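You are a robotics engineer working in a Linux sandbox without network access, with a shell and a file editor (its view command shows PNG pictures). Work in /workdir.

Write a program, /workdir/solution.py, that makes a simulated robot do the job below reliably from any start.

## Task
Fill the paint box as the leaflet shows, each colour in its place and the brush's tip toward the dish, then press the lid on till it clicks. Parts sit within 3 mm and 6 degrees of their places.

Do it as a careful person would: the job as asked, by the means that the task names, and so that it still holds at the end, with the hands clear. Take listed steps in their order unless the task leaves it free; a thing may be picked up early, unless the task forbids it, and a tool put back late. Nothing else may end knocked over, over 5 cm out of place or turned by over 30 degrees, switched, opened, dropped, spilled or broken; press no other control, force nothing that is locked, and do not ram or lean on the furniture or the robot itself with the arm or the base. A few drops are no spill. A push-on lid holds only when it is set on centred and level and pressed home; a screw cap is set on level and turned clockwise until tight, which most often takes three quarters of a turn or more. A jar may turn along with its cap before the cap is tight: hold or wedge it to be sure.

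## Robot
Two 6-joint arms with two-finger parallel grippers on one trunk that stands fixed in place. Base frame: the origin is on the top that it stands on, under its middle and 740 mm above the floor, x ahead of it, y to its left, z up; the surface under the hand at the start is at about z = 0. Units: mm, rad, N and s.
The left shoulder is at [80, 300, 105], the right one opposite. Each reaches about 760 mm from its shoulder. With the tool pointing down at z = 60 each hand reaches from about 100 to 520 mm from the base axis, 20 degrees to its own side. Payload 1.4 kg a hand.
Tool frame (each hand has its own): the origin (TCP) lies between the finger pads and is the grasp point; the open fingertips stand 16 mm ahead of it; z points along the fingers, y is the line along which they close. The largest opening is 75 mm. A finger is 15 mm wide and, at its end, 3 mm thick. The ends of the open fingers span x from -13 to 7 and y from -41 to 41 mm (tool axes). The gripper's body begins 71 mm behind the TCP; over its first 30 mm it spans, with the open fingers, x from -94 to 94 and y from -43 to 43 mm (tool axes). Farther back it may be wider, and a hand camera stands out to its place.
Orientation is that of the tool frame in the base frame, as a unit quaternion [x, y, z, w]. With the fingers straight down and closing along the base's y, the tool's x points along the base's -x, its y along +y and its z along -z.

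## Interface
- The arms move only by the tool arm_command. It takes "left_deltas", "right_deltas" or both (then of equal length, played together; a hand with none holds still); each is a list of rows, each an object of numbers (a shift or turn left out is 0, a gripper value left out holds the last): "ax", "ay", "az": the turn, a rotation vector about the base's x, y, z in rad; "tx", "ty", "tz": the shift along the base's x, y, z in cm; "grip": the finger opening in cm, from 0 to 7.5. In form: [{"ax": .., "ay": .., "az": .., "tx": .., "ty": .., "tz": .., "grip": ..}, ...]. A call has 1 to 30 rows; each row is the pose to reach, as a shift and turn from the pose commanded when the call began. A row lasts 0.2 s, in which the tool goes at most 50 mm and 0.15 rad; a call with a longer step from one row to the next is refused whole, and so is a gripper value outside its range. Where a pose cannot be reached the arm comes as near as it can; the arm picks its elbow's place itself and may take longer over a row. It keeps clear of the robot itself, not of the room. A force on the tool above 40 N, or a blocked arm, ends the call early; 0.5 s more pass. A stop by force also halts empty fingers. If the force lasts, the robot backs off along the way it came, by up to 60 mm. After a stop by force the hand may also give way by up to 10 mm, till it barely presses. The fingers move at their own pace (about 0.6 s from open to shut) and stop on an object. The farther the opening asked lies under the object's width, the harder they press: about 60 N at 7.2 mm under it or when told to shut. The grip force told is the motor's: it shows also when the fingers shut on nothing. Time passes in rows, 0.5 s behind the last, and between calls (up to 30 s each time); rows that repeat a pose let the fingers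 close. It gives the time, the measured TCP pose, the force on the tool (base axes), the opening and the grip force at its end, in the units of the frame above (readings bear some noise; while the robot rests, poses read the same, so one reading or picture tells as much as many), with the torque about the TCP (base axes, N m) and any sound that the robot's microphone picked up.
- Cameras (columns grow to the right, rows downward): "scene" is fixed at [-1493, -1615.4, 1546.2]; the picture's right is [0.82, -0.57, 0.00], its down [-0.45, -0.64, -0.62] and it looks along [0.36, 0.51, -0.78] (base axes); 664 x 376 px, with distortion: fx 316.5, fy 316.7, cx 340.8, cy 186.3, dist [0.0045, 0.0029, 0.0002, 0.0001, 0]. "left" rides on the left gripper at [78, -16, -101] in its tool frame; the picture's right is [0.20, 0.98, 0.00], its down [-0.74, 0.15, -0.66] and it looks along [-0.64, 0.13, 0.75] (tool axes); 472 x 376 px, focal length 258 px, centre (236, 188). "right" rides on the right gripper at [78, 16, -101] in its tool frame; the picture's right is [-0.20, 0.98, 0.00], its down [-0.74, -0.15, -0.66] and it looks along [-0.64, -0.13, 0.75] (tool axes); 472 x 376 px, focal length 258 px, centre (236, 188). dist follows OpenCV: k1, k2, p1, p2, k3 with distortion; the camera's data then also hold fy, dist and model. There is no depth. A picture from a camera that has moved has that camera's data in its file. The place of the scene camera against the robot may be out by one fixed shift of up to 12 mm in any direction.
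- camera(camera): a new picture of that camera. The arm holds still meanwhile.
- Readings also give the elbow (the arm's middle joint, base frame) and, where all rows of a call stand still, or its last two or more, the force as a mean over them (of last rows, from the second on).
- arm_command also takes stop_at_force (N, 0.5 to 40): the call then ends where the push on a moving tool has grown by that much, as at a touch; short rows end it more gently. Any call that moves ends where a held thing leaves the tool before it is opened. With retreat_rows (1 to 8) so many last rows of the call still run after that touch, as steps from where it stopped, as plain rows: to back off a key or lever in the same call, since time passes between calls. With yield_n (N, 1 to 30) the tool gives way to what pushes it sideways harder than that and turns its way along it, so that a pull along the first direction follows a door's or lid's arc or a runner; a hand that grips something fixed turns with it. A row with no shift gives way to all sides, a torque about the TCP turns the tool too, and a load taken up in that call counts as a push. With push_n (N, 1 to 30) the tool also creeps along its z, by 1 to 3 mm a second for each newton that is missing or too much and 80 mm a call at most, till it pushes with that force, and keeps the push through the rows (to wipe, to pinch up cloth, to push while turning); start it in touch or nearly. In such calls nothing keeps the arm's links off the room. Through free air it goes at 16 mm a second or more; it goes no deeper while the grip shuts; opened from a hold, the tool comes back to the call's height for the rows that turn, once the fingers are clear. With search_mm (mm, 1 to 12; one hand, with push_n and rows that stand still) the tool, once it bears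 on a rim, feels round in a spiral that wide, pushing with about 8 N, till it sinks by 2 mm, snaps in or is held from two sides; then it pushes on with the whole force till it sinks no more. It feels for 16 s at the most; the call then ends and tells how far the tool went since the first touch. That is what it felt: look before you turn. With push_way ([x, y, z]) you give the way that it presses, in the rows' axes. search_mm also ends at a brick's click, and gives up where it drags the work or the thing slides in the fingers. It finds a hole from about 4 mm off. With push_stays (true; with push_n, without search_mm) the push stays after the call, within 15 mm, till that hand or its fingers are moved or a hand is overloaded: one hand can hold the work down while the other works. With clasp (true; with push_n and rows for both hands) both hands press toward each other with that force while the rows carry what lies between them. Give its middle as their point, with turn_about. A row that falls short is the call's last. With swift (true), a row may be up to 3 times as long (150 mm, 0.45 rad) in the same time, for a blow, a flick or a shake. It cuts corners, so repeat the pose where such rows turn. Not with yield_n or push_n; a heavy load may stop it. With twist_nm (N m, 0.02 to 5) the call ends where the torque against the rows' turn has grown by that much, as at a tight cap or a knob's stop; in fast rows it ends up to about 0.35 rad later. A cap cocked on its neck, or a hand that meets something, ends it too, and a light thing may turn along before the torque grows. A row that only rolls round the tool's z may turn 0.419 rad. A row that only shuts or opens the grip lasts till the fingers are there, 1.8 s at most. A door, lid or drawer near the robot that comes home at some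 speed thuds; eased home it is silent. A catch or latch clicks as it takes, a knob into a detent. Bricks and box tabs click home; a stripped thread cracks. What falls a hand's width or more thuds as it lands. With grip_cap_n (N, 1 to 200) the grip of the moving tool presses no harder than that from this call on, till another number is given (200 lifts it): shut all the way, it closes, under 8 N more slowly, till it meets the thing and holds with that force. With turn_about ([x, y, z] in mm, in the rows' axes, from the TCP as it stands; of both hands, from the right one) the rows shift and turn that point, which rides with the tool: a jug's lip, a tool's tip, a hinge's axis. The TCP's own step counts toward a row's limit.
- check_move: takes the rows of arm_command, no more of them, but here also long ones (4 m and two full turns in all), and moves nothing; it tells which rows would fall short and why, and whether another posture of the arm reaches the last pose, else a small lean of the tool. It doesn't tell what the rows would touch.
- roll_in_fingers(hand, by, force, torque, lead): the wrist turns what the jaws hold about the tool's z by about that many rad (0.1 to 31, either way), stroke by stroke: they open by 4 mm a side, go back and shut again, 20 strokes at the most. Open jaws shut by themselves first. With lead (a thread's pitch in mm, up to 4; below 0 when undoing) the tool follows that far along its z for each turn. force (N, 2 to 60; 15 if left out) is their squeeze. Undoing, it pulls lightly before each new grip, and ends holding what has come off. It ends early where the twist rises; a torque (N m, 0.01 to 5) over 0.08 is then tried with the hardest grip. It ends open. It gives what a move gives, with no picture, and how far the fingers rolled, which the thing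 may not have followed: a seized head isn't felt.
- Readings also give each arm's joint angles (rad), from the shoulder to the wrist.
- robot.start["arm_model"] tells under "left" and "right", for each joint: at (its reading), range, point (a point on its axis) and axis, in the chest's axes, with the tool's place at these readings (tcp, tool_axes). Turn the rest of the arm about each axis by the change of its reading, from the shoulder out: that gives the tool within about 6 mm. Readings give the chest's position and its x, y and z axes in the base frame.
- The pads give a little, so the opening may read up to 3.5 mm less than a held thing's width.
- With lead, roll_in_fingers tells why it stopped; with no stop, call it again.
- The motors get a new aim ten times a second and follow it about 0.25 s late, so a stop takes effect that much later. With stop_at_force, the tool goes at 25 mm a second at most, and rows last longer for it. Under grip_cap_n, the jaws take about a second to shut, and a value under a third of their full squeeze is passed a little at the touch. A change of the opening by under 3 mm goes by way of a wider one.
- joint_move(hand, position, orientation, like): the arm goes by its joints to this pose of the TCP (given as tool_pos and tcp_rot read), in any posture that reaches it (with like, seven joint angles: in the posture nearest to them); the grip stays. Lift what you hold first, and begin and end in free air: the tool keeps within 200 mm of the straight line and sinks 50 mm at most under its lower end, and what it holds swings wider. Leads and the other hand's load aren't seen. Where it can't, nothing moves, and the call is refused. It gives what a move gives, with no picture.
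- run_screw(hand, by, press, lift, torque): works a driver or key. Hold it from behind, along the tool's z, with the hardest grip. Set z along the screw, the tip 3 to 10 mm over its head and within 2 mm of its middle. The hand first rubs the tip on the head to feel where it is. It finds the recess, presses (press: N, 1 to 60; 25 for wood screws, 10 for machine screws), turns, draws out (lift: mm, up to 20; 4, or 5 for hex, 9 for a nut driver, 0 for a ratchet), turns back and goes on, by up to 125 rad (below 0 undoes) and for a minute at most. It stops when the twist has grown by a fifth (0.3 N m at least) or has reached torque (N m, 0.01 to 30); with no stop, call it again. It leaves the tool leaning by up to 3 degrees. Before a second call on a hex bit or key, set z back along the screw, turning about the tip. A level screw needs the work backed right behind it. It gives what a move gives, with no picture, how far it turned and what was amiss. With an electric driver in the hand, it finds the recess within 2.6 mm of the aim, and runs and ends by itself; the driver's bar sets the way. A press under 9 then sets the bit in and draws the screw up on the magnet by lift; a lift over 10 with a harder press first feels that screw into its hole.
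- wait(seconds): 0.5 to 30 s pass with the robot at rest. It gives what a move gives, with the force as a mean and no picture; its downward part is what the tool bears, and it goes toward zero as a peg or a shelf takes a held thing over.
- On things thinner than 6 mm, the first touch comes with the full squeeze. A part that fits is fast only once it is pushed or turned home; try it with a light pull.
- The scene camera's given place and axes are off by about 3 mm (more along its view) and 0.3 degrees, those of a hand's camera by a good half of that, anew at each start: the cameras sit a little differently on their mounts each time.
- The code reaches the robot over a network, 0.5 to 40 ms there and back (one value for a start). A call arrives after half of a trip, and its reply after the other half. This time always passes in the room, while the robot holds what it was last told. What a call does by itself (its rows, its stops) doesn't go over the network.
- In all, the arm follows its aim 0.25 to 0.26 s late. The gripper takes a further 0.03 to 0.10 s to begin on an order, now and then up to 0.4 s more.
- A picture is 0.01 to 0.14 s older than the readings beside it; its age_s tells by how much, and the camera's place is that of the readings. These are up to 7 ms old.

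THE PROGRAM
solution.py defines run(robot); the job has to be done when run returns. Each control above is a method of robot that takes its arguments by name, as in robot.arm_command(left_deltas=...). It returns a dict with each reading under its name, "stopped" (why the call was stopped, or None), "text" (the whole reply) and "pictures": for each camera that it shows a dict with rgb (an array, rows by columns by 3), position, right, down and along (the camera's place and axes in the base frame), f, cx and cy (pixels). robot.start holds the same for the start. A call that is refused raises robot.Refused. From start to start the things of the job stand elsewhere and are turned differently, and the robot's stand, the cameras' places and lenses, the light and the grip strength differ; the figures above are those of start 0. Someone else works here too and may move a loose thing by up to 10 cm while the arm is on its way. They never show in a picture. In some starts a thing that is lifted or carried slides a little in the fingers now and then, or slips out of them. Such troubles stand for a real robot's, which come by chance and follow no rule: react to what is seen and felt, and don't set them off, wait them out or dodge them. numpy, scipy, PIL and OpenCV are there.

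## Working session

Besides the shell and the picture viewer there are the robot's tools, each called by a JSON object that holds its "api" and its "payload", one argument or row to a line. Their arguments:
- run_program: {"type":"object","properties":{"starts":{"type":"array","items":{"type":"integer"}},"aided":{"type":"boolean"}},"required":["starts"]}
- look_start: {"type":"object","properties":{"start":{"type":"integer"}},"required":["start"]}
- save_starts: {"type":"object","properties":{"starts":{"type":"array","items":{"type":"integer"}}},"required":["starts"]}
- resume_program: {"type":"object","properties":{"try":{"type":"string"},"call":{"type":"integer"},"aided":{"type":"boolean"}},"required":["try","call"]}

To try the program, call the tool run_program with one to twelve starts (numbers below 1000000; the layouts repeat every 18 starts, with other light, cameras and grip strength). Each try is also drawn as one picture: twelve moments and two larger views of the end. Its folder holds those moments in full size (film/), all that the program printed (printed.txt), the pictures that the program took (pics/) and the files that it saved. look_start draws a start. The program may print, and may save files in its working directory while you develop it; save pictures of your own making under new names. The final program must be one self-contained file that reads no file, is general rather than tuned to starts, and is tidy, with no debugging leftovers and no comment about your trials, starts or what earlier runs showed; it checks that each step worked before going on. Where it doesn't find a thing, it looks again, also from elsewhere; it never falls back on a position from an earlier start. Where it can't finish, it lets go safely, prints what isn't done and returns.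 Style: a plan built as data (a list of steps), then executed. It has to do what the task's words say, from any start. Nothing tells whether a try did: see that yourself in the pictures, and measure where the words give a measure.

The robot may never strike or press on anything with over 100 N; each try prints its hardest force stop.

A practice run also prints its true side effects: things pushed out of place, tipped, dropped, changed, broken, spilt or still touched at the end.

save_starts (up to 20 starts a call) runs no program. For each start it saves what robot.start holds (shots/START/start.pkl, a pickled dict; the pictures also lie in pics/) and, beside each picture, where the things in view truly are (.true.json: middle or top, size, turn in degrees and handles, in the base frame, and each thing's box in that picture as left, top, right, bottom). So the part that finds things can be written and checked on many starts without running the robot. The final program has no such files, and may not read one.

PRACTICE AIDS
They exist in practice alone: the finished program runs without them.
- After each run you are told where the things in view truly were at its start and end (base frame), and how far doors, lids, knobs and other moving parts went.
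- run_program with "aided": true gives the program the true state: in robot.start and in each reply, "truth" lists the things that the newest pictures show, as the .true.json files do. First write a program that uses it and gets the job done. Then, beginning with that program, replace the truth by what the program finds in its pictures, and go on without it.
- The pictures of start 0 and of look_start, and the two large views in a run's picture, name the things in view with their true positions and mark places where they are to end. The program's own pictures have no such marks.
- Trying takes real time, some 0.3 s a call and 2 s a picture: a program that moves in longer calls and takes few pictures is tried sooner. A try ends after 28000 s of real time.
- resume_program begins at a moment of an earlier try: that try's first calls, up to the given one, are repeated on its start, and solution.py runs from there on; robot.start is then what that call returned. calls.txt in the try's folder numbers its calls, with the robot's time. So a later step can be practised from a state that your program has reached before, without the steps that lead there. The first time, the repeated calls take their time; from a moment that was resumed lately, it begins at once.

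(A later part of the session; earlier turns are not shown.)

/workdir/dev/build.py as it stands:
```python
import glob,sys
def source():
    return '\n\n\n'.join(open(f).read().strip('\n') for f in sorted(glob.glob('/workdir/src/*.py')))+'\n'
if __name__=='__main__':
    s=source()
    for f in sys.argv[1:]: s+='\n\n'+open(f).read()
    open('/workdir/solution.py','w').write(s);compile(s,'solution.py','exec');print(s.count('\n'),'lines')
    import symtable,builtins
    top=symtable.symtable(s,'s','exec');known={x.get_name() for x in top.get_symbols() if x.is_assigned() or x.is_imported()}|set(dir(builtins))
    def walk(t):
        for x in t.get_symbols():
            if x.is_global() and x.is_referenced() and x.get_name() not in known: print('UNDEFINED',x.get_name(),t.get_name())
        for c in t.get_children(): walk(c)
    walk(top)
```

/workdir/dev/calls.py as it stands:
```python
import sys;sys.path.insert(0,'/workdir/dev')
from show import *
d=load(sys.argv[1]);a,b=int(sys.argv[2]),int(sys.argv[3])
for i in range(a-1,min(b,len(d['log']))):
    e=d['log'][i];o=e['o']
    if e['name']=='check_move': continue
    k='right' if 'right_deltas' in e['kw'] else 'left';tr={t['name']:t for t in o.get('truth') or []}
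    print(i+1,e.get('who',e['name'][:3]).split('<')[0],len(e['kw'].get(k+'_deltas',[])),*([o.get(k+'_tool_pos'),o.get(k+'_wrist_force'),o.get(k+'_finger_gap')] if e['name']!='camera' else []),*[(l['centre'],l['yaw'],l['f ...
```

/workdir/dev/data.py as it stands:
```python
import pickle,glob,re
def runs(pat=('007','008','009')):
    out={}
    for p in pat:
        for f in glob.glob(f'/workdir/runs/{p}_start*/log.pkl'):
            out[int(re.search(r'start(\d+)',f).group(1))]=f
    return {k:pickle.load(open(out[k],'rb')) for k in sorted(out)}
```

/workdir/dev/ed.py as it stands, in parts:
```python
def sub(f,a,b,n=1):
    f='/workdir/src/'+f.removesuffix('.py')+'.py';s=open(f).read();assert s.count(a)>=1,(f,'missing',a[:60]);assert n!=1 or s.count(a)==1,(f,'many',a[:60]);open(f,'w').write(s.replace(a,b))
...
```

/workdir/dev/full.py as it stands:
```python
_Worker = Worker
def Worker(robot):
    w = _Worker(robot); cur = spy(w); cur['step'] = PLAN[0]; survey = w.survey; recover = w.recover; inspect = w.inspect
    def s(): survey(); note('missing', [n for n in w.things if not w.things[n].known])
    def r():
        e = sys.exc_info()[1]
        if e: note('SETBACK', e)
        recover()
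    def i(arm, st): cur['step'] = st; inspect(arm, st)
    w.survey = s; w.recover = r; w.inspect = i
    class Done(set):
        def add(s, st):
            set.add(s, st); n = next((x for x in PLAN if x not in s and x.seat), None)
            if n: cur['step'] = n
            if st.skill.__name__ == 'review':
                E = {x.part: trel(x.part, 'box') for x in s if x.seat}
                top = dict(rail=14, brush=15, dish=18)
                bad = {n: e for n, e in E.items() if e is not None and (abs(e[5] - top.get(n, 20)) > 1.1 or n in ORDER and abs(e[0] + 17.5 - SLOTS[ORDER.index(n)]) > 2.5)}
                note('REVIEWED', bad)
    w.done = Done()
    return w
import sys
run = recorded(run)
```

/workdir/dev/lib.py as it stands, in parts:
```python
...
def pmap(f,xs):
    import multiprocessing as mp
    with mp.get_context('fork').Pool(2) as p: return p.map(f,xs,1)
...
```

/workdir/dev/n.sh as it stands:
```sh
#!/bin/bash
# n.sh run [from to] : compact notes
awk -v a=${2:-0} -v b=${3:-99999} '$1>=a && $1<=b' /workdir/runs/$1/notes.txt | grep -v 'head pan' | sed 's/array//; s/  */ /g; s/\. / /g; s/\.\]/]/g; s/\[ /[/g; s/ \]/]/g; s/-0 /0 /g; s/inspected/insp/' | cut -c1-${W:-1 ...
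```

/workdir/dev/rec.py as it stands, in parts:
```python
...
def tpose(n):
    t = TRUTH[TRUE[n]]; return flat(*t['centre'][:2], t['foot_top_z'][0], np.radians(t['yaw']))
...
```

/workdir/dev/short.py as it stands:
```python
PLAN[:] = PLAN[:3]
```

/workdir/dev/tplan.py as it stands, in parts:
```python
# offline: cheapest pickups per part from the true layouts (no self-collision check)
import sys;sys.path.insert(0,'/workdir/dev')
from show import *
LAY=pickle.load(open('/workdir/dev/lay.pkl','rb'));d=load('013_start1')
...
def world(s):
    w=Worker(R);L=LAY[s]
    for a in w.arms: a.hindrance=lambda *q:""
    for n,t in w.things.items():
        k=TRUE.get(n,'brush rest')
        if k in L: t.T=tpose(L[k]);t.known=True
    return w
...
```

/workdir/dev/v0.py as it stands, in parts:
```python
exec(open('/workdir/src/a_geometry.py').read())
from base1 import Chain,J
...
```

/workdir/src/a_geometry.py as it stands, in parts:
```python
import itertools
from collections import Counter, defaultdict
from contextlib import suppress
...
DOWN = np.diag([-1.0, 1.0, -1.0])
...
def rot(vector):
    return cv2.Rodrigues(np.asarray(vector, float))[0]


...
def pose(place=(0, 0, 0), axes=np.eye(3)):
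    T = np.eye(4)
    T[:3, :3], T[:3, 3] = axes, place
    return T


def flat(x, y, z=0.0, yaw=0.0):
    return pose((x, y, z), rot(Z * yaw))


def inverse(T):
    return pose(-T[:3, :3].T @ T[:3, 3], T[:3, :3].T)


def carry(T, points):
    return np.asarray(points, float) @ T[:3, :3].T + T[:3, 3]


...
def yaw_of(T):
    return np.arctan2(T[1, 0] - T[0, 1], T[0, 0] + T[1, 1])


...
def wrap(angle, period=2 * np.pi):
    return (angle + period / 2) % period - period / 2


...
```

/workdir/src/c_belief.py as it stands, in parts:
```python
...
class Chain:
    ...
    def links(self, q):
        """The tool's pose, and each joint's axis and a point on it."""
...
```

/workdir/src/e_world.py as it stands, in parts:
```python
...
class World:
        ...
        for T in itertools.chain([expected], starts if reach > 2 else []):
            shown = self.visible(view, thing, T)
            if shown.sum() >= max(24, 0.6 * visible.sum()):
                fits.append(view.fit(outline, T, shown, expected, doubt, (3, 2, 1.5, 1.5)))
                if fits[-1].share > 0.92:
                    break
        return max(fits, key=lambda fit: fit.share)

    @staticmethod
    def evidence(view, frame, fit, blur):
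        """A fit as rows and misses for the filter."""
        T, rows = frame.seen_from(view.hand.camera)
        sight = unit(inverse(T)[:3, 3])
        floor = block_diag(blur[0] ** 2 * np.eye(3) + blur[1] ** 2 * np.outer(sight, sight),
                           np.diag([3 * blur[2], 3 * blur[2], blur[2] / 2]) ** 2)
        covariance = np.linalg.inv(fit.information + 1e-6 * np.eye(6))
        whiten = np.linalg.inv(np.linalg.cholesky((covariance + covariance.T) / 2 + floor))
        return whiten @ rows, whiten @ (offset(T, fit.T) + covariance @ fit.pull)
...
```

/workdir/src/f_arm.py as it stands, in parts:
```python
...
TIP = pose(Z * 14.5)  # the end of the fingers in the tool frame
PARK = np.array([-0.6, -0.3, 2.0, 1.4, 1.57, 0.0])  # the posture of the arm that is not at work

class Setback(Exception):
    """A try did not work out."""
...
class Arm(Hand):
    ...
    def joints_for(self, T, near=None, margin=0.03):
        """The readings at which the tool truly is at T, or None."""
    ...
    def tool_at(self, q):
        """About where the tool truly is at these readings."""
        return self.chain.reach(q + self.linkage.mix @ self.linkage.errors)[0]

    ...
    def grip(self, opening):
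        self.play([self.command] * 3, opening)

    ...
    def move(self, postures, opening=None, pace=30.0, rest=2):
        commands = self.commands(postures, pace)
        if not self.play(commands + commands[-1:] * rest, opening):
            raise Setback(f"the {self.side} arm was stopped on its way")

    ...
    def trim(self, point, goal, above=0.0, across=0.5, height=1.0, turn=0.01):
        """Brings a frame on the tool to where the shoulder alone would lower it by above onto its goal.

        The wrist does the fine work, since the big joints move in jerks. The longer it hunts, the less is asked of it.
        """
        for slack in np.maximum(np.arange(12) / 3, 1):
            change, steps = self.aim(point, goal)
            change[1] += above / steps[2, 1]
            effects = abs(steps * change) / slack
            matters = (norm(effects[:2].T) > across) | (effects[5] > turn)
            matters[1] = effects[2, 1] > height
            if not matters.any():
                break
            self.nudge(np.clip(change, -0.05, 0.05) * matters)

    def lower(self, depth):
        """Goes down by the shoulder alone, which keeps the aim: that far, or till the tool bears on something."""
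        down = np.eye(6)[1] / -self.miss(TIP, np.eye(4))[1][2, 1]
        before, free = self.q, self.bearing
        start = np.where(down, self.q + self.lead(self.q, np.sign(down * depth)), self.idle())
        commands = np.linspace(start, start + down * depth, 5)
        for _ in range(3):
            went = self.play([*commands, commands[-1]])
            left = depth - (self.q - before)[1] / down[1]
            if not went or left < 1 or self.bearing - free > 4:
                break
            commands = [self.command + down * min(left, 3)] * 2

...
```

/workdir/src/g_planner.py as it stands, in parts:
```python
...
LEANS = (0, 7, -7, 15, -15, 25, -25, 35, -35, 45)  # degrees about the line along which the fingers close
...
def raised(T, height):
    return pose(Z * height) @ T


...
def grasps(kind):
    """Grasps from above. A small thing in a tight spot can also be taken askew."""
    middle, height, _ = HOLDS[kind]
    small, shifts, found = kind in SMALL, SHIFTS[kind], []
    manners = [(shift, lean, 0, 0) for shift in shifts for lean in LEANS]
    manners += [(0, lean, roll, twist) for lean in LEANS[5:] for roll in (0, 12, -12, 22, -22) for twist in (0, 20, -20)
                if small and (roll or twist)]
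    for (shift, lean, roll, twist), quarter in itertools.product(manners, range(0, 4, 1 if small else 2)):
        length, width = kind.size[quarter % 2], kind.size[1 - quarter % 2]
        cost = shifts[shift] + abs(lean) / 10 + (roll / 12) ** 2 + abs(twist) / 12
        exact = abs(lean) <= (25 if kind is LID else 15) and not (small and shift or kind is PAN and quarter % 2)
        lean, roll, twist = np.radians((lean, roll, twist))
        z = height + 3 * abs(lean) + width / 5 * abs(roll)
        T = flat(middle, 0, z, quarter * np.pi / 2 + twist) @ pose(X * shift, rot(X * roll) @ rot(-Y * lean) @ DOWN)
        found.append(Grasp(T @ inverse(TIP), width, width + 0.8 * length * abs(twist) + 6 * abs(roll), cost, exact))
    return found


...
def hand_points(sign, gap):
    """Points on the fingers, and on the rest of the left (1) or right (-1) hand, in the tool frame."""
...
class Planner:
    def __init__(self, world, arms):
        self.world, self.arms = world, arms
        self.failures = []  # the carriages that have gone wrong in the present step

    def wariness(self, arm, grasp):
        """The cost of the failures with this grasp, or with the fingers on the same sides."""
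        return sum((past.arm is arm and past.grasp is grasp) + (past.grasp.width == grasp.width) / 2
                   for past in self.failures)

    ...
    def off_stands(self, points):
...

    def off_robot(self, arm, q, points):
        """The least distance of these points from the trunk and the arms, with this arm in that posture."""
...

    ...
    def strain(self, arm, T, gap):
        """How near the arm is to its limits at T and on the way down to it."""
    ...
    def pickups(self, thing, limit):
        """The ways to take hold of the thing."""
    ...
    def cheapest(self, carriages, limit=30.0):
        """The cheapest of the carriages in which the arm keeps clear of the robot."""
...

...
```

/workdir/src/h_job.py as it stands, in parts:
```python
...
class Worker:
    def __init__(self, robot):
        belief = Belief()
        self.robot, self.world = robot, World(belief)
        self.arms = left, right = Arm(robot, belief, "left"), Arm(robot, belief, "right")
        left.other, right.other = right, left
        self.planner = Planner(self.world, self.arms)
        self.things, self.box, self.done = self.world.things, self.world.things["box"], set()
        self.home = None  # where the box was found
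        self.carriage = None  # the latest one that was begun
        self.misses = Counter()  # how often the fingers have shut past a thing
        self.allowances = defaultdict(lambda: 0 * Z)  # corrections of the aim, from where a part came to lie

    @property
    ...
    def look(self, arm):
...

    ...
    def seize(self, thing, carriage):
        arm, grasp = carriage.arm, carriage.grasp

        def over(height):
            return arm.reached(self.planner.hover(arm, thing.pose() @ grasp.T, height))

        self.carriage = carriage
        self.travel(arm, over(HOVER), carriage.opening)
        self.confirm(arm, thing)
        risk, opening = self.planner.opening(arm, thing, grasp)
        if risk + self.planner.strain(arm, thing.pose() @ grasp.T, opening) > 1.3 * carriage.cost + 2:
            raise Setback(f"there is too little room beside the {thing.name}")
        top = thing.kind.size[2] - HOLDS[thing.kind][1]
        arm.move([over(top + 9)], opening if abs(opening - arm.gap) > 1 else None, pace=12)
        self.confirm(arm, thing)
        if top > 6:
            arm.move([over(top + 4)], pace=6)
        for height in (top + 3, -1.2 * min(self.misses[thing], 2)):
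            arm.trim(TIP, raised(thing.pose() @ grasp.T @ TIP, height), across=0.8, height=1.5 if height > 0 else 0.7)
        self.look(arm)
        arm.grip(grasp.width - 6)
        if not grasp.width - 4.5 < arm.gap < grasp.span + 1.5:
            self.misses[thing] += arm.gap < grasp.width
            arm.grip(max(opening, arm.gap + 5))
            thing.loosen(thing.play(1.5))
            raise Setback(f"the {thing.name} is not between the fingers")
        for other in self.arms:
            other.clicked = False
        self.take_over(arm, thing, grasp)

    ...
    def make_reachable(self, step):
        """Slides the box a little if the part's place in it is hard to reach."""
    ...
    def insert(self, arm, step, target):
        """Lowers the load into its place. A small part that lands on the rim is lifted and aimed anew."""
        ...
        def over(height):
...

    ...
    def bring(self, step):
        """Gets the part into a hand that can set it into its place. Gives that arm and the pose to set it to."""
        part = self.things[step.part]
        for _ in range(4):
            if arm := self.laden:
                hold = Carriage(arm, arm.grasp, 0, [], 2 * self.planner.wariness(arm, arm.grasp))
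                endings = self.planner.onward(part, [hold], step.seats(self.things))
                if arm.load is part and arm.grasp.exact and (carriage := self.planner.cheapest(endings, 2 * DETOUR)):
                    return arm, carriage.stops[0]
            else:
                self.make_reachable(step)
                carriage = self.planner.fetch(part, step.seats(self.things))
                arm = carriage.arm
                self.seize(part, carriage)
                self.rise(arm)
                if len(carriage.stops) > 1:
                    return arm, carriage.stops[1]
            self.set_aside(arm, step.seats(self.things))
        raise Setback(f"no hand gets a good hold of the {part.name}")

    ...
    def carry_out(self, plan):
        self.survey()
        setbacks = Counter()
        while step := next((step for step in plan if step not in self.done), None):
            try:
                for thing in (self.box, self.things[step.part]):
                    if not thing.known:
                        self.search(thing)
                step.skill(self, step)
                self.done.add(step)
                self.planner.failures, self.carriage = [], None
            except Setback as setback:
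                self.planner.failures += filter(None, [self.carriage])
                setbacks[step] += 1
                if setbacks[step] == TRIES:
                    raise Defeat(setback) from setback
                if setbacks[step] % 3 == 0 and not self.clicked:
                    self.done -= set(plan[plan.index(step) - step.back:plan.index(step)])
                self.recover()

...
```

View /tmp/a.png

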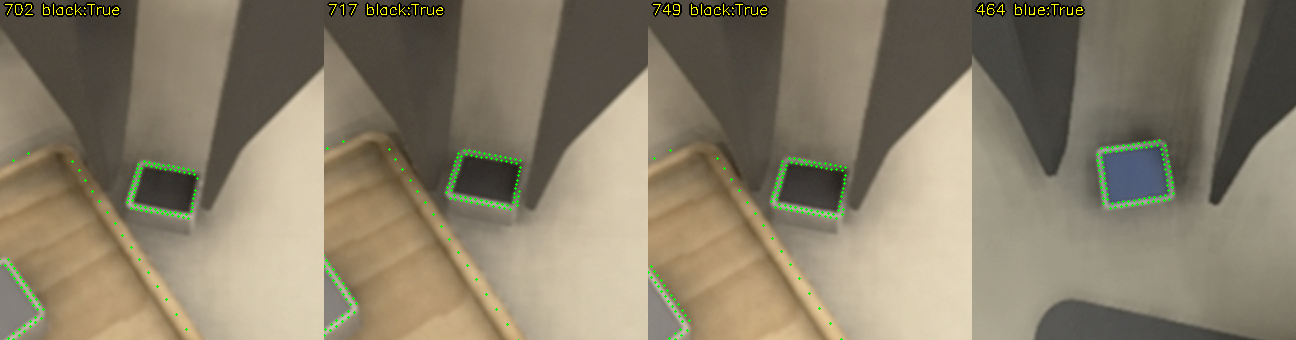

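```bash
cd /workdir && cat > /tmp/fm.py <<'E'
import sys;sys.path.insert(0,'/workdir/dev')
from tplan import *
import lib,inspect as I
src=I.getsource(grasps.__wrapped__)
V={'now':("(0, 12, -12, 22, -22)","(0, 20, -20)"),'r12':("(0, 12, -12)","(0, 20, -20)"),'r12t32':("(0, 12, -12)","(0, 16, -16, 30, -30)"),'r15':("(0, 8,-8, 15, -15)","(0, 15, -15, 28, -28)")}
def man(g):
    R=g.T[:3,:3];z=R[:,2];return f"{np.degrees(np.arcsin(R[2,0])):.0f}/{np.degrees(np.arcsin(R[2,1])):.0f}/{np.degrees(wrap(np.arctan2(R[1,1],R[0,1]),np.pi/2)):.0f}"
def one(v):
    exec(src.replace("(0, 12, -12, 22, -22)",V[v][0]).replace("(0, 20, -20)",V[v][1]),lib.__dict__)
    w=world(0);t=w.things['yellow'];y0=yaw_of(t.T);out=[v+f" {t.T[:3,3]} {np.degrees(y0):.0f} stand {w.arms[0].chain.points[0]}"]
    for x,y in ((135,308),(129,305),(122,303),(115,303)):
        row=f"{x},{y}: "
        for dy in (0,-20,20,45):
            t.T=flat(x,y,0,y0+np.radians(dy))
            P=list(w.planner.pickups(t,30));c=w.planner.cheapest(P,1e3)
            row+=f"[{len(P):2d} "+(f"{c.arm.side[0]} {c.cost:.1f} {man(c.grasp)}" if c else '-')+'] '
        out.append(row)
    return '\n'.join(out)
print('\n'.join(pmap(one,list(V))))
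E
time python3 /tmp/fm.py
```

```text
now [135. 308.   0.] -103 stand [ 59.9 300.1  64. ]
135,308: [33 l 10.3 25/0/-20] [42 l 6.6 24/12/-20] [27 l 7.6 24/12/20] [42 l 4.5 24/12/0] 
129,305: [26 l 12.5 23/22/20] [37 l 8.8 24/12/-20] [18 l 8.0 24/12/20] [34 l 5.9 24/12/0] 
122,303: [18 l 12.4 23/22/20] [27 l 12.6 24/12/-20] [12 l 9.8 23/22/0] [21 l 9.4 24/12/0] 
115,303: [ 7 l 13.9 23/22/20] [14 l 16.3 25/0/-0] [ 9 l 12.1 23/22/0] [15 l 13.9 24/12/0] 
r12 [135. 308.   0.] -103 stand [ 59.9 300.1  64. ]
135,308: [18 l 10.3 25/0/-20] [27 l 6.6 24/12/-20] [11 l 7.6 24/12/20] [27 l 4.5 24/12/0] 
129,305: [13 l 14.1 25/0/-20] [23 l 8.8 24/12/-20] [ 6 l 8.0 24/12/20] [20 l 5.9 24/12/0] 
122,303: [ 8 l 18.0 35/0/-0] [15 l 12.6 24/12/-20] [ 4 l 10.8 24/12/20] [11 l 9.4 24/12/0] 
115,303: [ 1 l 31.5 34/12/20] [ 7 l 16.3 25/0/-0] [ 3 l 15.4 24/12/20] [ 6 l 13.9 24/12/0] 
r12t32 [135. 308.   0.] -103 stand [ 59.9 300.1  64. ]
135,308: [24 l 8.9 24/12/-30] [35 l 6.4 24/12/-16] [19 l 7.4 24/12/30] [31 l 4.5 24/12/0] 
129,305: [21 l 12.0 25/0/-30] [26 l 8.8 24/12/-16] [13 l 9.4 24/12/16] [28 l 5.9 24/12/0] 
122,303: [12 l 14.7 24/12/30] [21 l 12.1 24/12/-30] [10 l 10.2 24/12/16] [15 l 9.4 24/12/0] 
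115,303: [ 5 l 16.3 24/12/30] [ 9 l 16.3 25/0/-0] [ 5 l 14.1 24/12/16] [ 8 l 13.9 24/12/0] 
r15 [135. 308.   0.] -103 stand [ 59.9 300.1  64. ]
135,308: [44 l 8.8 25/8/-28] [54 l 5.9 25/8/-15] [38 l 7.5 24/15/15] [51 l 4.7 24/15/0] 
129,305: [32 l 11.0 25/0/-28] [41 l 8.5 25/8/-15] [23 l 7.7 24/15/15] [44 l 6.5 24/15/0] 
122,303: [19 l 12.4 24/15/28] [30 l 12.5 25/8/-28] [15 l 10.0 24/15/15] [25 l 8.9 25/8/0] 
115,303: [ 7 l 14.2 24/15/28] [15 l 16.3 25/0/-0] [10 l 14.3 24/15/15] [16 l 13.3 24/15/-15] 
real	1m1.474s
user	1m43.135s
sys	0m0.115s
```

```bash
cd /workdir && cat dev/ed.py; head -30 src/a_geometry.py; cat > /tmp/e.py <<'E'
import sys;sys.path.insert(0,'/workdir/dev')
from ed import *
g='src/g_planner.py';h='src/h_job.py';f='src/f_arm.py'
sub(g,'''    manners += [(0, lean, roll, twist) for lean in LEANS[5:] for roll in (0, 12, -12, 22, -22) for twist in (0, 20, -20)
''','''    manners += [(0, lean, roll, twist) for lean in LEANS[5:] for roll in (0, 12, -12) for twist in (0, 16, -16, 28, -28)
''')
sub(g,'''        self.failures = []  # the carriages that have gone wrong in the present step
''','''        self.failures = deque(maxlen=5)  # the carriages, if any, of the latest setbacks in the present step
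''')
sub(g,"for past in self.failures)","for past in self.failures if past)")
sub(h,'''                self.planner.failures, self.carriage = [], None
''','''                self.planner.failures.clear()
                self.carriage = None
''')
sub(h,"self.planner.failures += filter(None, [self.carriage])","self.planner.failures.append(self.carriage)")
sub(h,'''            else:
                self.make_reachable(step)
''','''            else:
                self.carriage = None
                self.make_reachable(step)
''')
sub(h,'''        for height in (top + 3, -1.2 * min(self.misses[thing], 2)):
            arm.trim(TIP, raised(thing.pose() @ grasp.T @ TIP, height), across=0.8, height=1.5 if height > 0 else 0.7)
        self.look(arm)
''','''        for height in (top + 3, -1.2 * min(self.misses[thing], 2)):
            goal = raised(thing.pose() @ grasp.T @ TIP, height)
            arm.trim(TIP, goal, across=0.8, height=1.5 if height > 0 else 0.7)
        if arm.bearing > TOUCH:  # a fingertip rests on something, which narrower fingers may pass
            arm.grip(min(grasp.width + 4, arm.gap - 3.2))
            arm.lower((arm.tool.pose() @ TIP - goal)[2, 3])
        self.look(arm)
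''')
sub(f,'''PARK = np''','''TOUCH = 4.0  # a force under the tool beyond what friction explains
PARK = np''')
sub(f,'''            if not matters.any():
''','''            if not matters.any() or self.bearing > TOUCH and steps[2, 1] * change[1] < 0:
''')
sub(f,"self.bearing - free > 4:","self.bearing - free > TOUCH:")
sub('src/a_geometry.py',"Counter, defaultdict","Counter, defaultdict, deque")
E
python3 /tmp/e.py
```

```text
def sub(f,a,b,n=1):
    f='/workdir/src/'+f.removesuffix('.py')+'.py';s=open(f).read();assert s.count(a)>=1,(f,'missing',a[:60]);assert n!=1 or s.count(a)==1,(f,'many',a[:60]);open(f,'w').write(s.replace(a,b))
def cut(f,a,z,b):
    """replace from the start of a up to (not including) z; z=None: to the end"""
    f='/workdir/src/'+f.removesuffix('.py')+'.py';s=open(f).read();assert s.count(a)==1,(f,s.count(a),a[:60]);i=s.index(a);j=len(s) if z is None else s.index(z,i+1);open(f,'w').write(s[:i]+b+s[j:])
def app(f,b): open('/workdir/src/'+f,'a').write(b)
import itertools
from collections import Counter, defaultdict
from contextlib import suppress
from dataclasses import dataclass, replace
from functools import cache, cached_property

import cv2
import numpy as np
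from scipy.linalg import block_diag
from scipy.spatial.transform import Rotation

# ---------------------------------------------------------------- geometry (mm, rad)

X, Y, Z = np.eye(3)
DOWN = np.diag([-1.0, 1.0, -1.0])
AREA = np.array([(-20, -520), (720, 780)])  # the corners of the part of the table that is searched


def norm(v):
    return np.linalg.norm(v, axis=-1)


def unit(v):
    return v / np.maximum(norm(v), 1e-9)[..., None]


def rot(vector):
    return cv2.Rodrigues(np.asarray(vector, float))[0]

Traceback (most recent call last):
  File "/tmp/e.py", line 4, in <module>
    sub(g,'''    manners += [(0, lean, roll, twist) for lean in LEANS[5:] for roll in (0, 12, -12, 22, -22) for twist in (0, 20, -20)
    ~~~^^^^^^^^^^^^^^^^^^^^^^^^^^^^^^^^^^^^^^^^^^^^^^^^^^^^^^^^^^^^^^^^^^^^^^^^^^^^^^^^^^^^^^^^^^^^^^^^^^^^^^^^^^^^^^^^^^^^^^^^^^^^^^
  File "/workdir/dev/ed.py", line 2, in sub
    f='/workdir/src/'+f.removesuffix('.py')+'.py';s=open(f).read();assert s.count(a)>=1,(f,'missing',a[:60]);assert n!=1 or s.count(a)==1,(f,'many',a[:60]);open(f,'w').write(s.replace(a,b))
                                                    ~~~~^^^
FileNotFoundError: [Errno 2] No such file or directory: '/workdir/src/src/g_planner.py'
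```

```bash
cd /workdir && cat > /tmp/e.py <<'E'
import sys;sys.path.insert(0,'/workdir/dev')
from ed import *
g='g_planner';h='h_job';f='f_arm'
sub(g,'''    manners += [(0, lean, roll, twist) for lean in LEANS[5:] for roll in (0, 12, -12, 22, -22) for twist in (0, 20, -20)
''','''    manners += [(0, lean, roll, twist) for lean in LEANS[5:] for roll in (0, 12, -12) for twist in (0, 16, -16, 28, -28)
''')
sub(g,'''        self.failures = []  # the carriages that have gone wrong in the present step
''','''        self.failures = deque(maxlen=5)  # the carriages, if any, of the latest setbacks in the present step
''')
sub(g,"for past in self.failures)","for past in self.failures if past)")
sub(h,'''                self.planner.failures, self.carriage = [], None
''','''                self.planner.failures.clear()
                self.carriage = None
''')
sub(h,"self.planner.failures += filter(None, [self.carriage])","self.planner.failures.append(self.carriage)")
sub(h,'''            else:
                self.make_reachable(step)
''','''            else:
                self.carriage = None
                self.make_reachable(step)
''')
sub(h,'''        if top > 6:
            arm.move([over(top + 4)], pace=6)
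        for height in (top + 3, -1.2 * min(self.misses[thing], 2)):
            arm.trim(TIP, raised(thing.pose() @ grasp.T @ TIP, height), across=0.8, height=1.5 if height > 0 else 0.7)
        self.look(arm)
''','''        if top > 6:
            arm.move([over(top + 4)], pace=6)
        arm.trim(TIP, raised(thing.pose() @ grasp.T @ TIP, top + 3), across=0.8, height=1.5)
        self.straddle(arm, thing, grasp)
        self.look(arm)
''')
sub(h,'''    @staticmethod
    def take_over(''','''    def straddle(self, arm, thing, grasp):
        """Lowers the open fingers to both sides of the thing. If one lands on something, narrower ones may pass it."""
        def height():
            return (arm.tool.pose() @ TIP - goal)[2, 3]

        goal, deeper = thing.pose() @ grasp.T @ TIP, 1.2 * min(self.misses[thing], 2)
        arm.trim(TIP, raised(goal, -deeper), across=0.8, height=0.7)
        if arm.bearing > TOUCH:
            arm.grip(grasp.width + 3)
            arm.lower(height() + deeper)
            if height() > 3.5 + deeper:
                self.misses[thing] += 1
                raise Setback(f"the fingers do not get down beside the {thing.name}")

    @staticmethod
    def take_over(''')
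sub(f,'''PARK = np''','''TOUCH = 4.0  # a force under the tool that friction does not explain
PARK = np''')
sub(f,'''            if not matters.any():
''','''            if not matters.any() or self.bearing > TOUCH and steps[2, 1] * change[1] < 0:
''')
sub(f,"self.bearing - free > 4:","self.bearing - free > TOUCH:")
sub('a_geometry',"Counter, defaultdict","Counter, defaultdict, deque")
E
python3 /tmp/e.py && time python3 dev/dry.py 0 2 | tail -8; python3 dev/build.py dev/rec.py dev/full.py dev/short.py
```

```text
The paint box is filled and its lid has clicked shut.
2 300 calls 22 s
The paint box is filled and its lid has clicked shut.
0 302 calls 27 s
2056 lines
real	0m27.331s
user	0m48.800s
sys	0m0.504s
```

{"api": "run_program", "payload": {
  "starts": [1008,72,90,108,126,144],
  "aided": true
}}

```text
start 1008: the program ran to its end; ended at 408 s after 403 calls; force stops 0; side effects: none; picture: runs/032_start1008/film.png
truly, at the start (base frame, mm): paint box middle [194.0, 157.0, 5.0], turned 171.0 degrees; pan rail middle [373.0, 118.0, 4.0], turned -79.0 degrees; brown paint pan middle [404.0, -136.0, 6.0], turned -139.0 degrees; black paint pan middle [565.0, 306.0, 6.0], turned -53.0 degrees; mixing dish middle [433.0, -52.0, 6.0], turned -105.0 degrees; paint brush middle [423.0, 347.0, 13.0], turned -84.0 degrees; paint box lid middle [455.0, 120.0, 10.0], turned -87.0 degrees; grey paint pan middle [326.0, 340.0, 10.0], turned -83.0 degrees; brush rest middle [421.0, 369.0, 6.0], turned -84.0 degrees; paint pan tray middle [299.0, 390.0, 6.0], turned -90.0 degrees; paint pan tray middle [200.0, -96.0, 6.0], turned -90.0 degrees; paint box leaflet middle [607.0, 33.0, 133.0], turned -91.0 degrees
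truly, at the end (base frame, mm): paint box middle [194.0, 157.0, 5.0], turned 171.0 degrees; pan rail middle [210.0, 147.0, 10.0], turned -9.0 degrees; yellow paint pan middle [119.0, 297.0, 6.0], turned -129.0 degrees; red paint pan middle [229.0, 265.0, 6.0], turned 35.0 degrees; mixing dish middle [433.0, -52.0, 6.0], turned -105.0 degrees; paint box lid middle [455.0, 120.0, 10.0], turned -87.0 degrees; paint pan tray middle [299.0, 383.0, 6.0], turned -90.0 degrees; paint pan tray middle [200.0, -96.0, 6.0], turned -90.0 degrees
Stopped, as the right arm was stopped on its way. Not done: put in yellow.
calls 401 pics 43 cpu 72

start 72: the program ran to its end; ended at 404 s after 332 calls; force stops 0; side effects: none; picture: runs/032_start72/film.png
truly, at the start (base frame, mm): paint box middle [194.0, 157.0, 5.0], turned 171.0 degrees; pan rail middle [373.0, 118.0, 4.0], turned -79.0 degrees; brown paint pan middle [404.0, -136.0, 6.0], turned -139.0 degrees; black paint pan middle [565.0, 306.0, 6.0], turned -53.0 degrees; mixing dish middle [433.0, -52.0, 6.0], turned -105.0 degrees; paint brush middle [423.0, 347.0, 13.0], turned -84.0 degrees; paint box lid middle [455.0, 120.0, 10.0], turned -87.0 degrees; grey paint pan middle [326.0, 340.0, 10.0], turned -83.0 degrees; brush rest middle [421.0, 369.0, 6.0], turned -84.0 degrees; paint pan tray middle [299.0, 390.0, 6.0], turned -90.0 degrees; paint pan tray middle [200.0, -96.0, 6.0], turned -90.0 degrees; paint box leaflet middle [607.0, 33.0, 133.0], turned -91.0 degrees
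truly, at the end (base frame, mm): paint box middle [194.0, 155.0, 5.0], turned 172.0 degrees; pan rail middle [210.0, 145.0, 10.0], turned -8.0 degrees; yellow paint pan middle [84.0, 249.0, 6.0], turned -104.0 degrees; red paint pan middle [229.0, 265.0, 6.0], turned 35.0 degrees; purple paint pan middle [221.0, 83.0, 6.0], turned -44.0 degrees; blue paint pan middle [481.0, 405.0, 6.0], turned 77.0 degrees; black paint pan middle [565.0, 306.0, 6.0], turned -53.0 degrees; mixing dish middle [433.0, -52.0, 6.0], turned -105.0 degrees; paint brush middle [423.0, 347.0, 13.0], turned -84.0 degrees; paint box lid middle [455.0, 120.0, 10.0], turned -87.0 degrees; paint pan tray middle [299.0, 390.0, 6.0], turned -90.0 degrees; grey paint pan middle [326.0, 340.0, 10.0], turned -83.0 degrees; brush rest middle [421.0, 369.0, 6.0], turned -84.0 degrees; paint pan tray middle [200.0, -96.0, 6.0], turned -90.0 degrees
Stopped, as no arm reaches the yellow. Not done: put in yellow.
calls 332 pics 46 cpu 78

start 90: the program ran to its end; ended at 330 s after 472 calls; force stops 0; side effects: none; picture: runs/032_start90/film.png
truly, at the start (base frame, mm): paint box middle [194.0, 157.0, 5.0], turned 171.0 degrees; pan rail middle [373.0, 118.0, 4.0], turned -79.0 degrees; brown paint pan middle [404.0, -136.0, 6.0], turned -139.0 degrees; black paint pan middle [565.0, 306.0, 6.0], turned -53.0 degrees; paint brush middle [423.0, 347.0, 13.0], turned -84.0 degrees; paint box lid middle [455.0, 120.0, 10.0], turned -87.0 degrees; grey paint pan middle [326.0, 340.0, 10.0], turned -83.0 degrees; brush rest middle [421.0, 369.0, 6.0], turned -84.0 degrees; paint pan tray middle [299.0, 390.0, 6.0], turned -90.0 degrees; paint pan tray middle [200.0, -96.0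, 6.0], turned -90.0 degrees; paint box leaflet middle [607.0, 33.0, 133.0], turned -91.0 degrees
truly, at the end (base frame, mm): paint box middle [194.0, 157.0, 5.0], turned 171.0 degrees; pan rail middle [210.0, 147.0, 10.0], turned -9.0 degrees; yellow paint pan middle [117.0, 298.0, 6.0], turned -135.0 degrees; red paint pan middle [229.0, 265.0, 6.0], turned 35.0 degrees; paint box lid middle [455.0, 120.0, 10.0], turned -87.0 degrees; paint pan tray middle [302.0, 385.0, 6.0], turned -90.0 degrees; paint pan tray middle [200.0, -96.0, 6.0], turned -90.0 degrees
Stopped, as the right arm was stopped on its way. Not done: put in yellow.
calls 450 pics 38 cpu 40

start 108: the program ran to its end; ended at 330 s after 276 calls; force stops 0; side effects: none; picture: runs/032_start108/film.png
truly, at the start (base frame, mm): paint box middle [194.0, 157.0, 5.0], turned 171.0 degrees; pan rail middle [373.0, 118.0, 4.0], turned -79.0 degrees; brown paint pan middle [404.0, -136.0, 6.0], turned -139.0 degrees; black paint pan middle [565.0, 306.0, 6.0], turned -53.0 degrees; mixing dish middle [433.0, -52.0, 6.0], turned -105.0 degrees; paint brush middle [423.0, 347.0, 13.0], turned -84.0 degrees; paint box lid middle [455.0, 120.0, 10.0], turned -87.0 degrees; grey paint pan middle [326.0, 340.0, 10.0], turned -83.0 degrees; brush rest middle [421.0, 369.0, 6.0], turned -84.0 degrees; paint pan tray middle [299.0, 390.0, 6.0], turned -90.0 degrees; paint pan tray middle [200.0, -96.0, 6.0], turned -90.0 degrees; paint box leaflet middle [607.0, 33.0, 133.0], turned -91.0 degrees
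truly, at the end (base frame, mm): paint box middle [194.0, 157.0, 5.0], turned 171.0 degrees; pan rail middle [210.0, 148.0, 10.0], turned -9.0 degrees; yellow paint pan middle [113.0, 294.0, 6.0], turned -138.0 degrees; red paint pan middle [229.0, 265.0, 6.0], turned 35.0 degrees; purple paint pan middle [221.0, 83.0, 6.0], turned -44.0 degrees; blue paint pan middle [481.0, 405.0, 6.0], turned 77.0 degrees; black paint pan middle [565.0, 306.0, 6.0], turned -53.0 degrees; mixing dish middle [433.0, -52.0, 6.0], turned -105.0 degrees; paint brush middle [423.0, 347.0, 13.0], turned -84.0 degrees; paint box lid middle [455.0, 120.0, 10.0], turned -87.0 degrees; paint pan tray middle [303.0, 382.0, 6.0], turned -90.0 degrees; grey paint pan middle [330.0, 332.0, 10.0], turned -83.0 degrees; brush rest middle [421.0, 369.0, 6.0], turned -84.0 degrees; paint pan tray middle [200.0, -96.0, 6.0], turned -90.0 degrees
Stopped, as no arm reaches the yellow. Not done: put in yellow.
calls 276 pics 42 cpu 70

start 126: the program ran to its end; ended at 293 s after 252 calls; force stops 0; side effects: none; picture: runs/032_start126/film.png
truly, at the start (base frame, mm): paint box middle [194.0, 157.0, 5.0], turned 171.0 degrees; pan rail middle [373.0, 118.0, 4.0], turned -79.0 degrees; teal paint pan middle [375.0, 545.0, 6.0], turned -7.0 degrees; brown paint pan middle [404.0, -136.0, 6.0], turned -139.0 degrees; black paint pan middle [565.0, 306.0, 6.0], turned -53.0 degrees; mixing dish middle [433.0, -52.0, 6.0], turned -105.0 degrees; paint brush middle [423.0, 347.0, 13.0], turned -84.0 degrees; paint box lid middle [455.0, 120.0, 10.0], turned -87.0 degrees; grey paint pan middle [326.0, 340.0, 10.0], turned -83.0 degrees; brush rest middle [421.0, 369.0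, 6.0], turned -84.0 degrees; paint pan tray middle [299.0, 390.0, 6.0], turned -90.0 degrees; paint pan tray middle [200.0, -96.0, 6.0], turned -90.0 degrees; paint box leaflet middle [607.0, 33.0, 133.0], turned -91.0 degrees
truly, at the end (base frame, mm): paint box middle [194.0, 157.0, 5.0], turned 171.0 degrees; pan rail middle [209.0, 148.0, 10.0], turned -8.0 degrees; yellow paint pan middle [118.0, 300.0, 6.0], turned -136.0 degrees; red paint pan middle [229.0, 265.0, 6.0], turned 35.0 degrees; purple paint pan middle [221.0, 83.0, 6.0], turned -44.0 degrees; mixing dish middle [433.0, -52.0, 6.0], turned -105.0 degrees; paint box lid middle [455.0, 120.0, 10.0], turned -87.0 degrees; paint pan tray middle [299.0, 390.0, 6.0], turned -90.0 degrees; grey paint pan middle [326.0, 340.0, 10.0], turned -83.0 degrees; brush rest middle [421.0, 369.0, 6.0], turned -84.0 degrees; paint pan tray middle [200.0, -96.0, 6.0], turned -90.0 degrees
Stopped, as no arm reaches the yellow. Not done: put in yellow.
calls 252 pics 37 cpu 64

start 144: the program ran to its end; ended at 350 s after 288 calls; force stops 0; side effects: none; picture: runs/032_start144/film.png
truly, at the start (base frame, mm): paint box middle [194.0, 157.0, 5.0], turned 171.0 degrees; pan rail middle [373.0, 118.0, 4.0], turned -79.0 degrees; brown paint pan middle [404.0, -136.0, 6.0], turned -139.0 degrees; black paint pan middle [565.0, 306.0, 6.0], turned -53.0 degrees; mixing dish middle [433.0, -52.0, 6.0], turned -105.0 degrees; paint brush middle [423.0, 347.0, 13.0], turned -84.0 degrees; paint box lid middle [455.0, 120.0, 10.0], turned -87.0 degrees; grey paint pan middle [326.0, 340.0, 10.0], turned -83.0 degrees; brush rest middle [421.0, 369.0, 6.0], turned -84.0 degrees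; paint pan tray middle [299.0, 390.0, 6.0], turned -90.0 degrees; paint pan tray middle [200.0, -96.0, 6.0], turned -90.0 degrees; paint box leaflet middle [607.0, 33.0, 133.0], turned -91.0 degrees
truly, at the end (base frame, mm): paint box middle [194.0, 157.0, 5.0], turned 171.0 degrees; pan rail middle [210.0, 148.0, 10.0], turned -9.0 degrees; yellow paint pan middle [102.0, 286.0, 6.0], turned -149.0 degrees; orange paint pan middle [345.0, -119.0, 6.0], turned -154.0 degrees; red paint pan middle [229.0, 265.0, 6.0], turned 35.0 degrees; brown paint pan middle [404.0, -136.0, 6.0], turned -139.0 degrees; mixing dish middle [433.0, -52.0, 6.0], turned -105.0 degrees; paint brush middle [423.0, 347.0, 13.0], turned -84.0 degrees; paint box lid middle [455.0, 120.0, 10.0], turned -87.0 degrees; paint pan tray middle [299.0, 390.0, 6.0], turned -90.0 degrees; grey paint pan middle [326.0, 340.0, 10.0], turned -83.0 degrees; paint pan tray middle [200.0, -96.0, 6.0], turned -90.0 degrees
Stopped, as no arm reaches the yellow. Not done: put in yellow.
calls 288 pics 44 cpu 66
```

```bash
cd /workdir && for r in 1008 72 90 108 126 144; do echo == $r; dev/n.sh 032_start$r | grep -E "pick y|SETBACK" | head -6 | cut -c1-90; done; python3 dev/calls.py 032_start126 120 175 yellow | grep -v -E "recover" | sed 's/\.0//g' | cut -c1-130
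```

```text
== 1008
143 pick yellow left RELAY cost 12.5 grasp 5.8 19 42.51 [129 306 0]
160 SETBACK the yellow is not between the fingers
166 pick yellow right RELAY cost 18.1 grasp 5.8 16 37.5 [124 304 0]
172 SETBACK there is too little room beside the yellow
177 pick yellow left RELAY cost 25.0 grasp 6.8 19 38.51 [115 296 0]
189 SETBACK the fingers do not get down beside the yellow
== 72
90 SETBACK the left arm was stopped on its way
220 pick yellow left RELAY cost 11.9 grasp 5.8 19 42.51 [129 307 0]
225 SETBACK the yellow is not where it was
234 SETBACK no arm reaches the yellow
238 SETBACK no arm reaches the yellow
242 SETBACK no arm reaches the yellow
== 90
138 pick yellow left RELAY cost 11.4 grasp 5.8 19 42.51 [131 304 0]
152 SETBACK the yellow is not between the fingers
158 pick yellow right RELAY cost 15.9 grasp 5.8 16 37.5 [130 306 0]
164 SETBACK the yellow is not where it was
176 SETBACK the right arm was stopped on its way
188 SETBACK the right arm was stopped on its way
== 108
143 pick yellow left RELAY cost 11.6 grasp 5.8 19 42.51 [131 304 0]
159 SETBACK the yellow is not between the fingers
165 pick yellow right RELAY cost 14.2 grasp 5.8 16 37.5 [130 305 0]
171 SETBACK the yellow is not where it was
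182 SETBACK no arm reaches the yellow
186 SETBACK no arm reaches the yellow
== 126
129 pick yellow left RELAY cost 11.5 grasp 5.8 19 42.51 [131 304 0]
143 SETBACK the yellow is not between the fingers
149 pick yellow left RELAY cost 18.0 grasp 5.8 16 40.68 [125 304 0]
153 SETBACK there is too little room beside the yellow
157 SETBACK no arm reaches the yellow
161 SETBACK no arm reaches the yellow
== 144
153 pick yellow left RELAY cost 12.2 grasp 5.8 19 42.51 [131 304 0]
167 SETBACK the yellow is not between the fingers
173 pick yellow right RELAY cost 14.3 grasp 5.8 16 37.5 [130 306 0]
179 SETBACK the yellow is not where it was
194 SETBACK no arm reaches the yellow
198 SETBACK no arm reaches the yellow
121 move 9 [287.6, 456.6, 150] [-2.5, -0.6, -2.3] 0
122 snap 0
125 move 16 [32.1, 516.3, 160.5] [0.3, 1, 1] 0
126 snap 0 ([135, 308, 6], -103, [0, 11], 0)
132 move 20 [164.6, 309.6, 68] [-0.9, 0.7, 1.7] 42.7 ([135, 308, 6], -103, [0, 11], 0)
133 snap 0 ([135, 308, 6], -103, [0, 11], 0)
134 move 8 [139.4, 309.4, 38.7] [1.2, -1.4, 0.1] 42.7 ([135, 308, 6], -103, [0, 11], 0)
135 snap 0 ([135, 308, 6], -103, [0, 11], 0)
136 nudge 4 [137.5, 311.9, 33.6] [0, -1, 0.5] 42.7 ([135, 308, 6], -103, [0, 11], 0)
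137 nudge 4 [139.4, 312.6, 27] [-0.2, -0.1, 1.3] 42.7 ([135, 308, 6], -103, [0, 11], 0)
138 nudge 4 [137.6, 311.9, 25.1] [1.2, 0.2, 5.8] 42.7 ([135, 308, 6], -103, [0, 11], 0)
139 grip 3 [135.7, 311.1, 24.7] [-1, -0.4, 0.6] 21.5 ([130, 307, 6], -108, [0, 11], 0)
140 lower 6 [135.3, 310.7, 24.4] [-0.4, 0.3, 1.9] 21.5 ([130, 307, 6], -108, [0, 11], 0)
141 snap 0 ([130, 307, 6], -108, [0, 11], 0)
142 grip 3 [134.2, 310.3, 25] [0.5, -0.2, 0.9] 12.7 ([118, 300, 6], -136, [0, 11], 0)
143 grip 3 [133.4, 310.8, 25.4] [0.1, 1, 2.6] 42.8 ([118, 300, 6], -136, [0, 11], 0)
145 move 14 [169.6, 312.5, 67.2] [-2.2, 0.3, -0.3] 42.7 ([118, 300, 6], -136, [0, 11], 0)
152 move 24 [174.5, 303, 64.3] [-0.4, 0, 1.6] 40.6 ([118, 300, 6], -136, [0, 11], 0)
153 snap 0 ([118, 300, 6], -136, [0, 11], 0)
```

```bash
cd /workdir && c(){ python3 dev/calls.py "$@" yellow | grep -v -E "recover" | sed 's/\.0//g' | cut -c1-110; echo; }; c 032_start72 220 227; c 032_start108 165 174; c 032_start1008 166 173;  FULL=1 python3 dev/show.py 032_start72 225 032_start108 169 171 032_start126 141
```

```text
223 move 30 [172.9, 315.9, 68.7] [0, -0.5, 0] 42.1 ([114, 283, 6], -103, [0, 11], 0)
224 move 2 [172.6, 314.9, 68.3] [0.5, -0.3, 0.5] 42.1 ([84, 249, 6], -104, [0, 11], 0)
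225 snap 0

167 move 8 [193, 389.5, 143.7] [-0.2, 0, -0.2] 42.8 ([113, 294, 6], -138, [0, 11], 0)
169 move 30 [342.5, 138.4, 119.2] [-4.7, -3.6, -1.9] 38.1 ([113, 294, 6], -138, [0, 11], 0)
170 move 11 [134.3, 300.5, 75.6] [-3, -6.1, 0.7] 38.1 ([113, 294, 6], -138, [0, 11], 0)
171 snap 0 ([113, 294, 6], -138, [0, 11], 0)

168 move 8 [191.1, 387.2, 146.1] [0.1, -0.7, -0.7] 42.7 ([119, 297, 6], -129, [0, 11], 0)
170 move 30 [343.6, 138.8, 120.6] [-3, -2.8, -2] 38.1 ([119, 297, 6], -129, [0, 11], 0)
171 move 11 [132, 301, 74.6] [-1.2, -4.2, -0.2] 38.1 ([119, 297, 6], -129, [0, 11], 0)
172 snap 0 ([119, 297, 6], -129, [0, 11], 0)

225 yellow False (np.float64(0.0), np.float64(1.0), 'grey', array([ 0.  ,  0.06,  0.03, -0.  ,  0.  , -0.  ]))
171 yellow False (np.float64(0.01), np.float64(1.0), 'grey', array([-0.05,  0.55,  0.01, -0.  , -0.  , -0.  ]))
```

View /tmp/a.png

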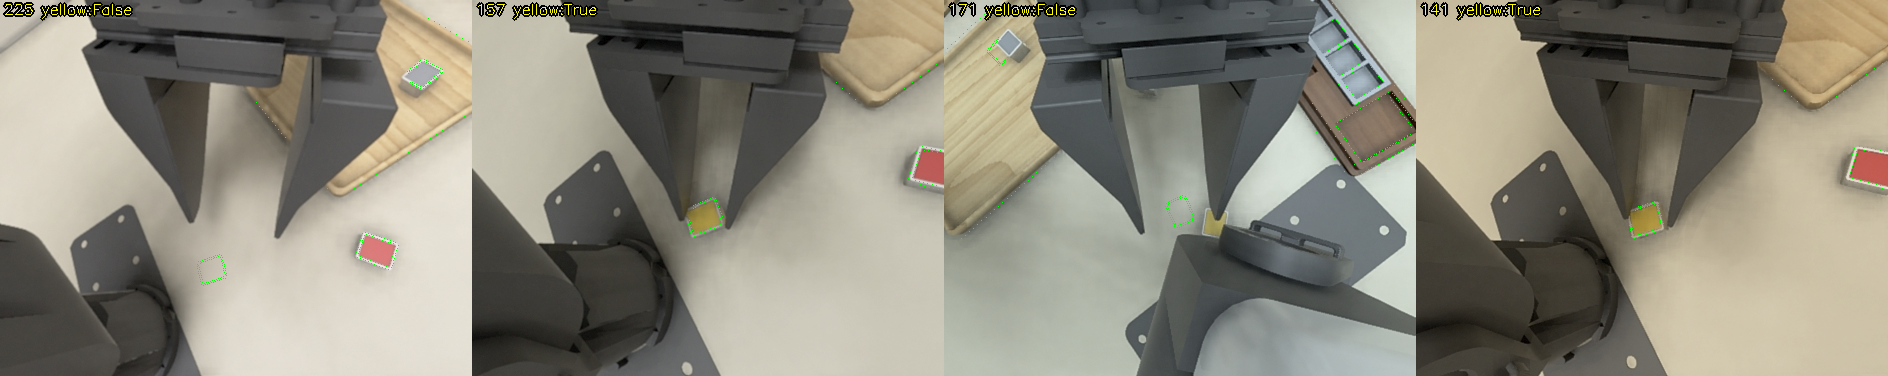

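```bash
cd /workdir && cat > /tmp/fm2.py <<'E'
import sys;sys.path.insert(0,'/workdir/dev')
from tplan import *
w=world(0);P=w.planner;a=w.arms[0]
def G(q,lean,roll,twist,shift,z):
    lean,roll,twist=np.radians((lean,roll,twist))
    return flat(0,0,z,q*np.pi/2+twist)@pose(X*shift,rot(X*roll)@rot(-Y*lean)@DOWN)@inverse(TIP)
for s,n in ((0,'yellow'),(2,'blue'),(10,'teal')):
  t=tpose(LAY[s][TRUE[n]]);t[0,3]-=5;print(n,t[:2,3],np.degrees(yaw_of(t)).round())
  rows=[]
  for a,q,lean,roll,twist in itertools.product(w.arms,range(4),(15,25,35,45,-15,-25,-35,-45),(0,12,-12),(0,12,-12,20,-20)):
    T=t@G(q,lean,roll,twist,0,6+abs(roll)/6);gap=35
    st=P.strain(a,T,gap)
    if st<14:
        low=a.joints_for(T,margin=.1);hi=a.joints_for(raised(T,12),low,.04);F,B=hand_points(a.sign,gap)
        R,Tr=a.chain.links(hi)[0],a.tool_at(hi)
        sp=np.minimum(low-a.chain.low,a.chain.high-low)
        rows.append((st+abs(lean)/10+abs(roll)/6+abs(twist)/8,f"{a.side[0]} q{q} {lean}/{roll}/{twist} st {st:.1f} spare {sp.min():.2f}@{sp.argmin()} stand F{P.off_stands(carry(R,F)):.0f} B{P.off_stands(carry(R,B)):.0f} robot F{P.off_robot(a,hi,np.r_[carry(R,F),carry(Tr,F)]):.0f} B{P.off_robot(a,hi,np.r_[carry(R,B),carry(Tr,B)]):.0f}"))
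  for c,r in sorted(rows)[:9]: print(f"  {c:.1f}",r)
E
python3 /tmp/fm2.py
```

```text
yellow [130. 308.] -103.0
  10.3 l q2 -35/0/-12 st 5.3 spare 0.40@3 stand F12 B11 robot F11 B12
  10.6 l q2 -35/0/-20 st 4.6 spare 0.39@3 stand F13 B18 robot F12 B13
  11.1 l q2 -45/0/-12 st 5.1 spare 0.36@3 stand F13 B15 robot F11 B16
  11.3 l q2 -45/0/-20 st 4.3 spare 0.34@3 stand F14 B22 robot F13 B13
  11.5 l q2 -45/12/0 st 5.0 spare 0.34@3 stand F14 B14 robot F11 B13
  11.8 l q2 -35/12/-12 st 4.8 spare 0.35@3 stand F14 B25 robot F12 B12
  12.2 l q2 -35/12/-20 st 4.2 spare 0.35@3 stand F14 B30 robot F13 B17
  12.5 l q2 -45/12/-12 st 4.5 spare 0.32@3 stand F14 B25 robot F12 B21
  12.7 l q2 -25/0/-20 st 7.7 spare 0.42@3 stand F13 B14 robot F12 B7
blue [124. 323.] -66.0
  11.2 l q1 -45/12/0 st 4.7 spare 0.28@3 stand F15 B54 robot F24 B12
  11.8 l q1 -15/12/12 st 6.8 spare 0.41@3 stand F10 B29 robot F19 B8
  12.1 l q1 -25/12/12 st 6.1 spare 0.38@3 stand F10 B34 robot F19 B9
  12.1 l q1 -35/12/12 st 5.1 spare 0.34@3 stand F11 B39 robot F20 B13
  12.6 l q1 -15/12/20 st 6.6 spare 0.41@3 stand F9 B26 robot F16 B9
  12.8 l q1 -45/12/12 st 4.8 spare 0.28@3 stand F12 B44 robot F20 B19
  13.3 l q1 -25/12/20 st 6.3 spare 0.38@3 stand F9 B30 robot F16 B17
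  14.0 l q1 -35/12/20 st 6.0 spare 0.34@3 stand F9 B33 robot F17 B19
  14.7 l q1 -45/12/20 st 5.7 spare 0.29@3 stand F10 B37 robot F18 B23
teal [ 86. 183.] 90.0
  8.9 l q2 -25/0/0 st 6.4 spare 0.40@3 stand F9 B39 robot F68 B9
  9.6 l q2 -35/0/0 st 6.1 spare 0.31@3 stand F9 B49 robot F72 B11
  9.7 r q0 35/0/0 st 6.2 spare 1.22@3 stand F9 B34 robot F71 B29
  10.2 r q0 45/0/0 st 5.7 spare 1.08@2 stand F10 B40 robot F72 B26
  10.8 l q2 -25/-12/0 st 6.3 spare 0.36@3 stand F9 B40 robot F66 B12
  11.3 l q2 -25/0/12 st 7.3 spare 0.39@3 stand F7 B39 robot F72 B14
  11.5 l q2 -35/-12/0 st 6.0 spare 0.27@3 stand F9 B49 robot F69 B21
  11.7 r q0 35/-12/0 st 6.2 spare 1.24@3 stand F9 B26 robot F71 B19
  11.7 r q0 35/12/0 st 6.2 spare 1.20@3 stand F9 B35 robot F71 B40
```

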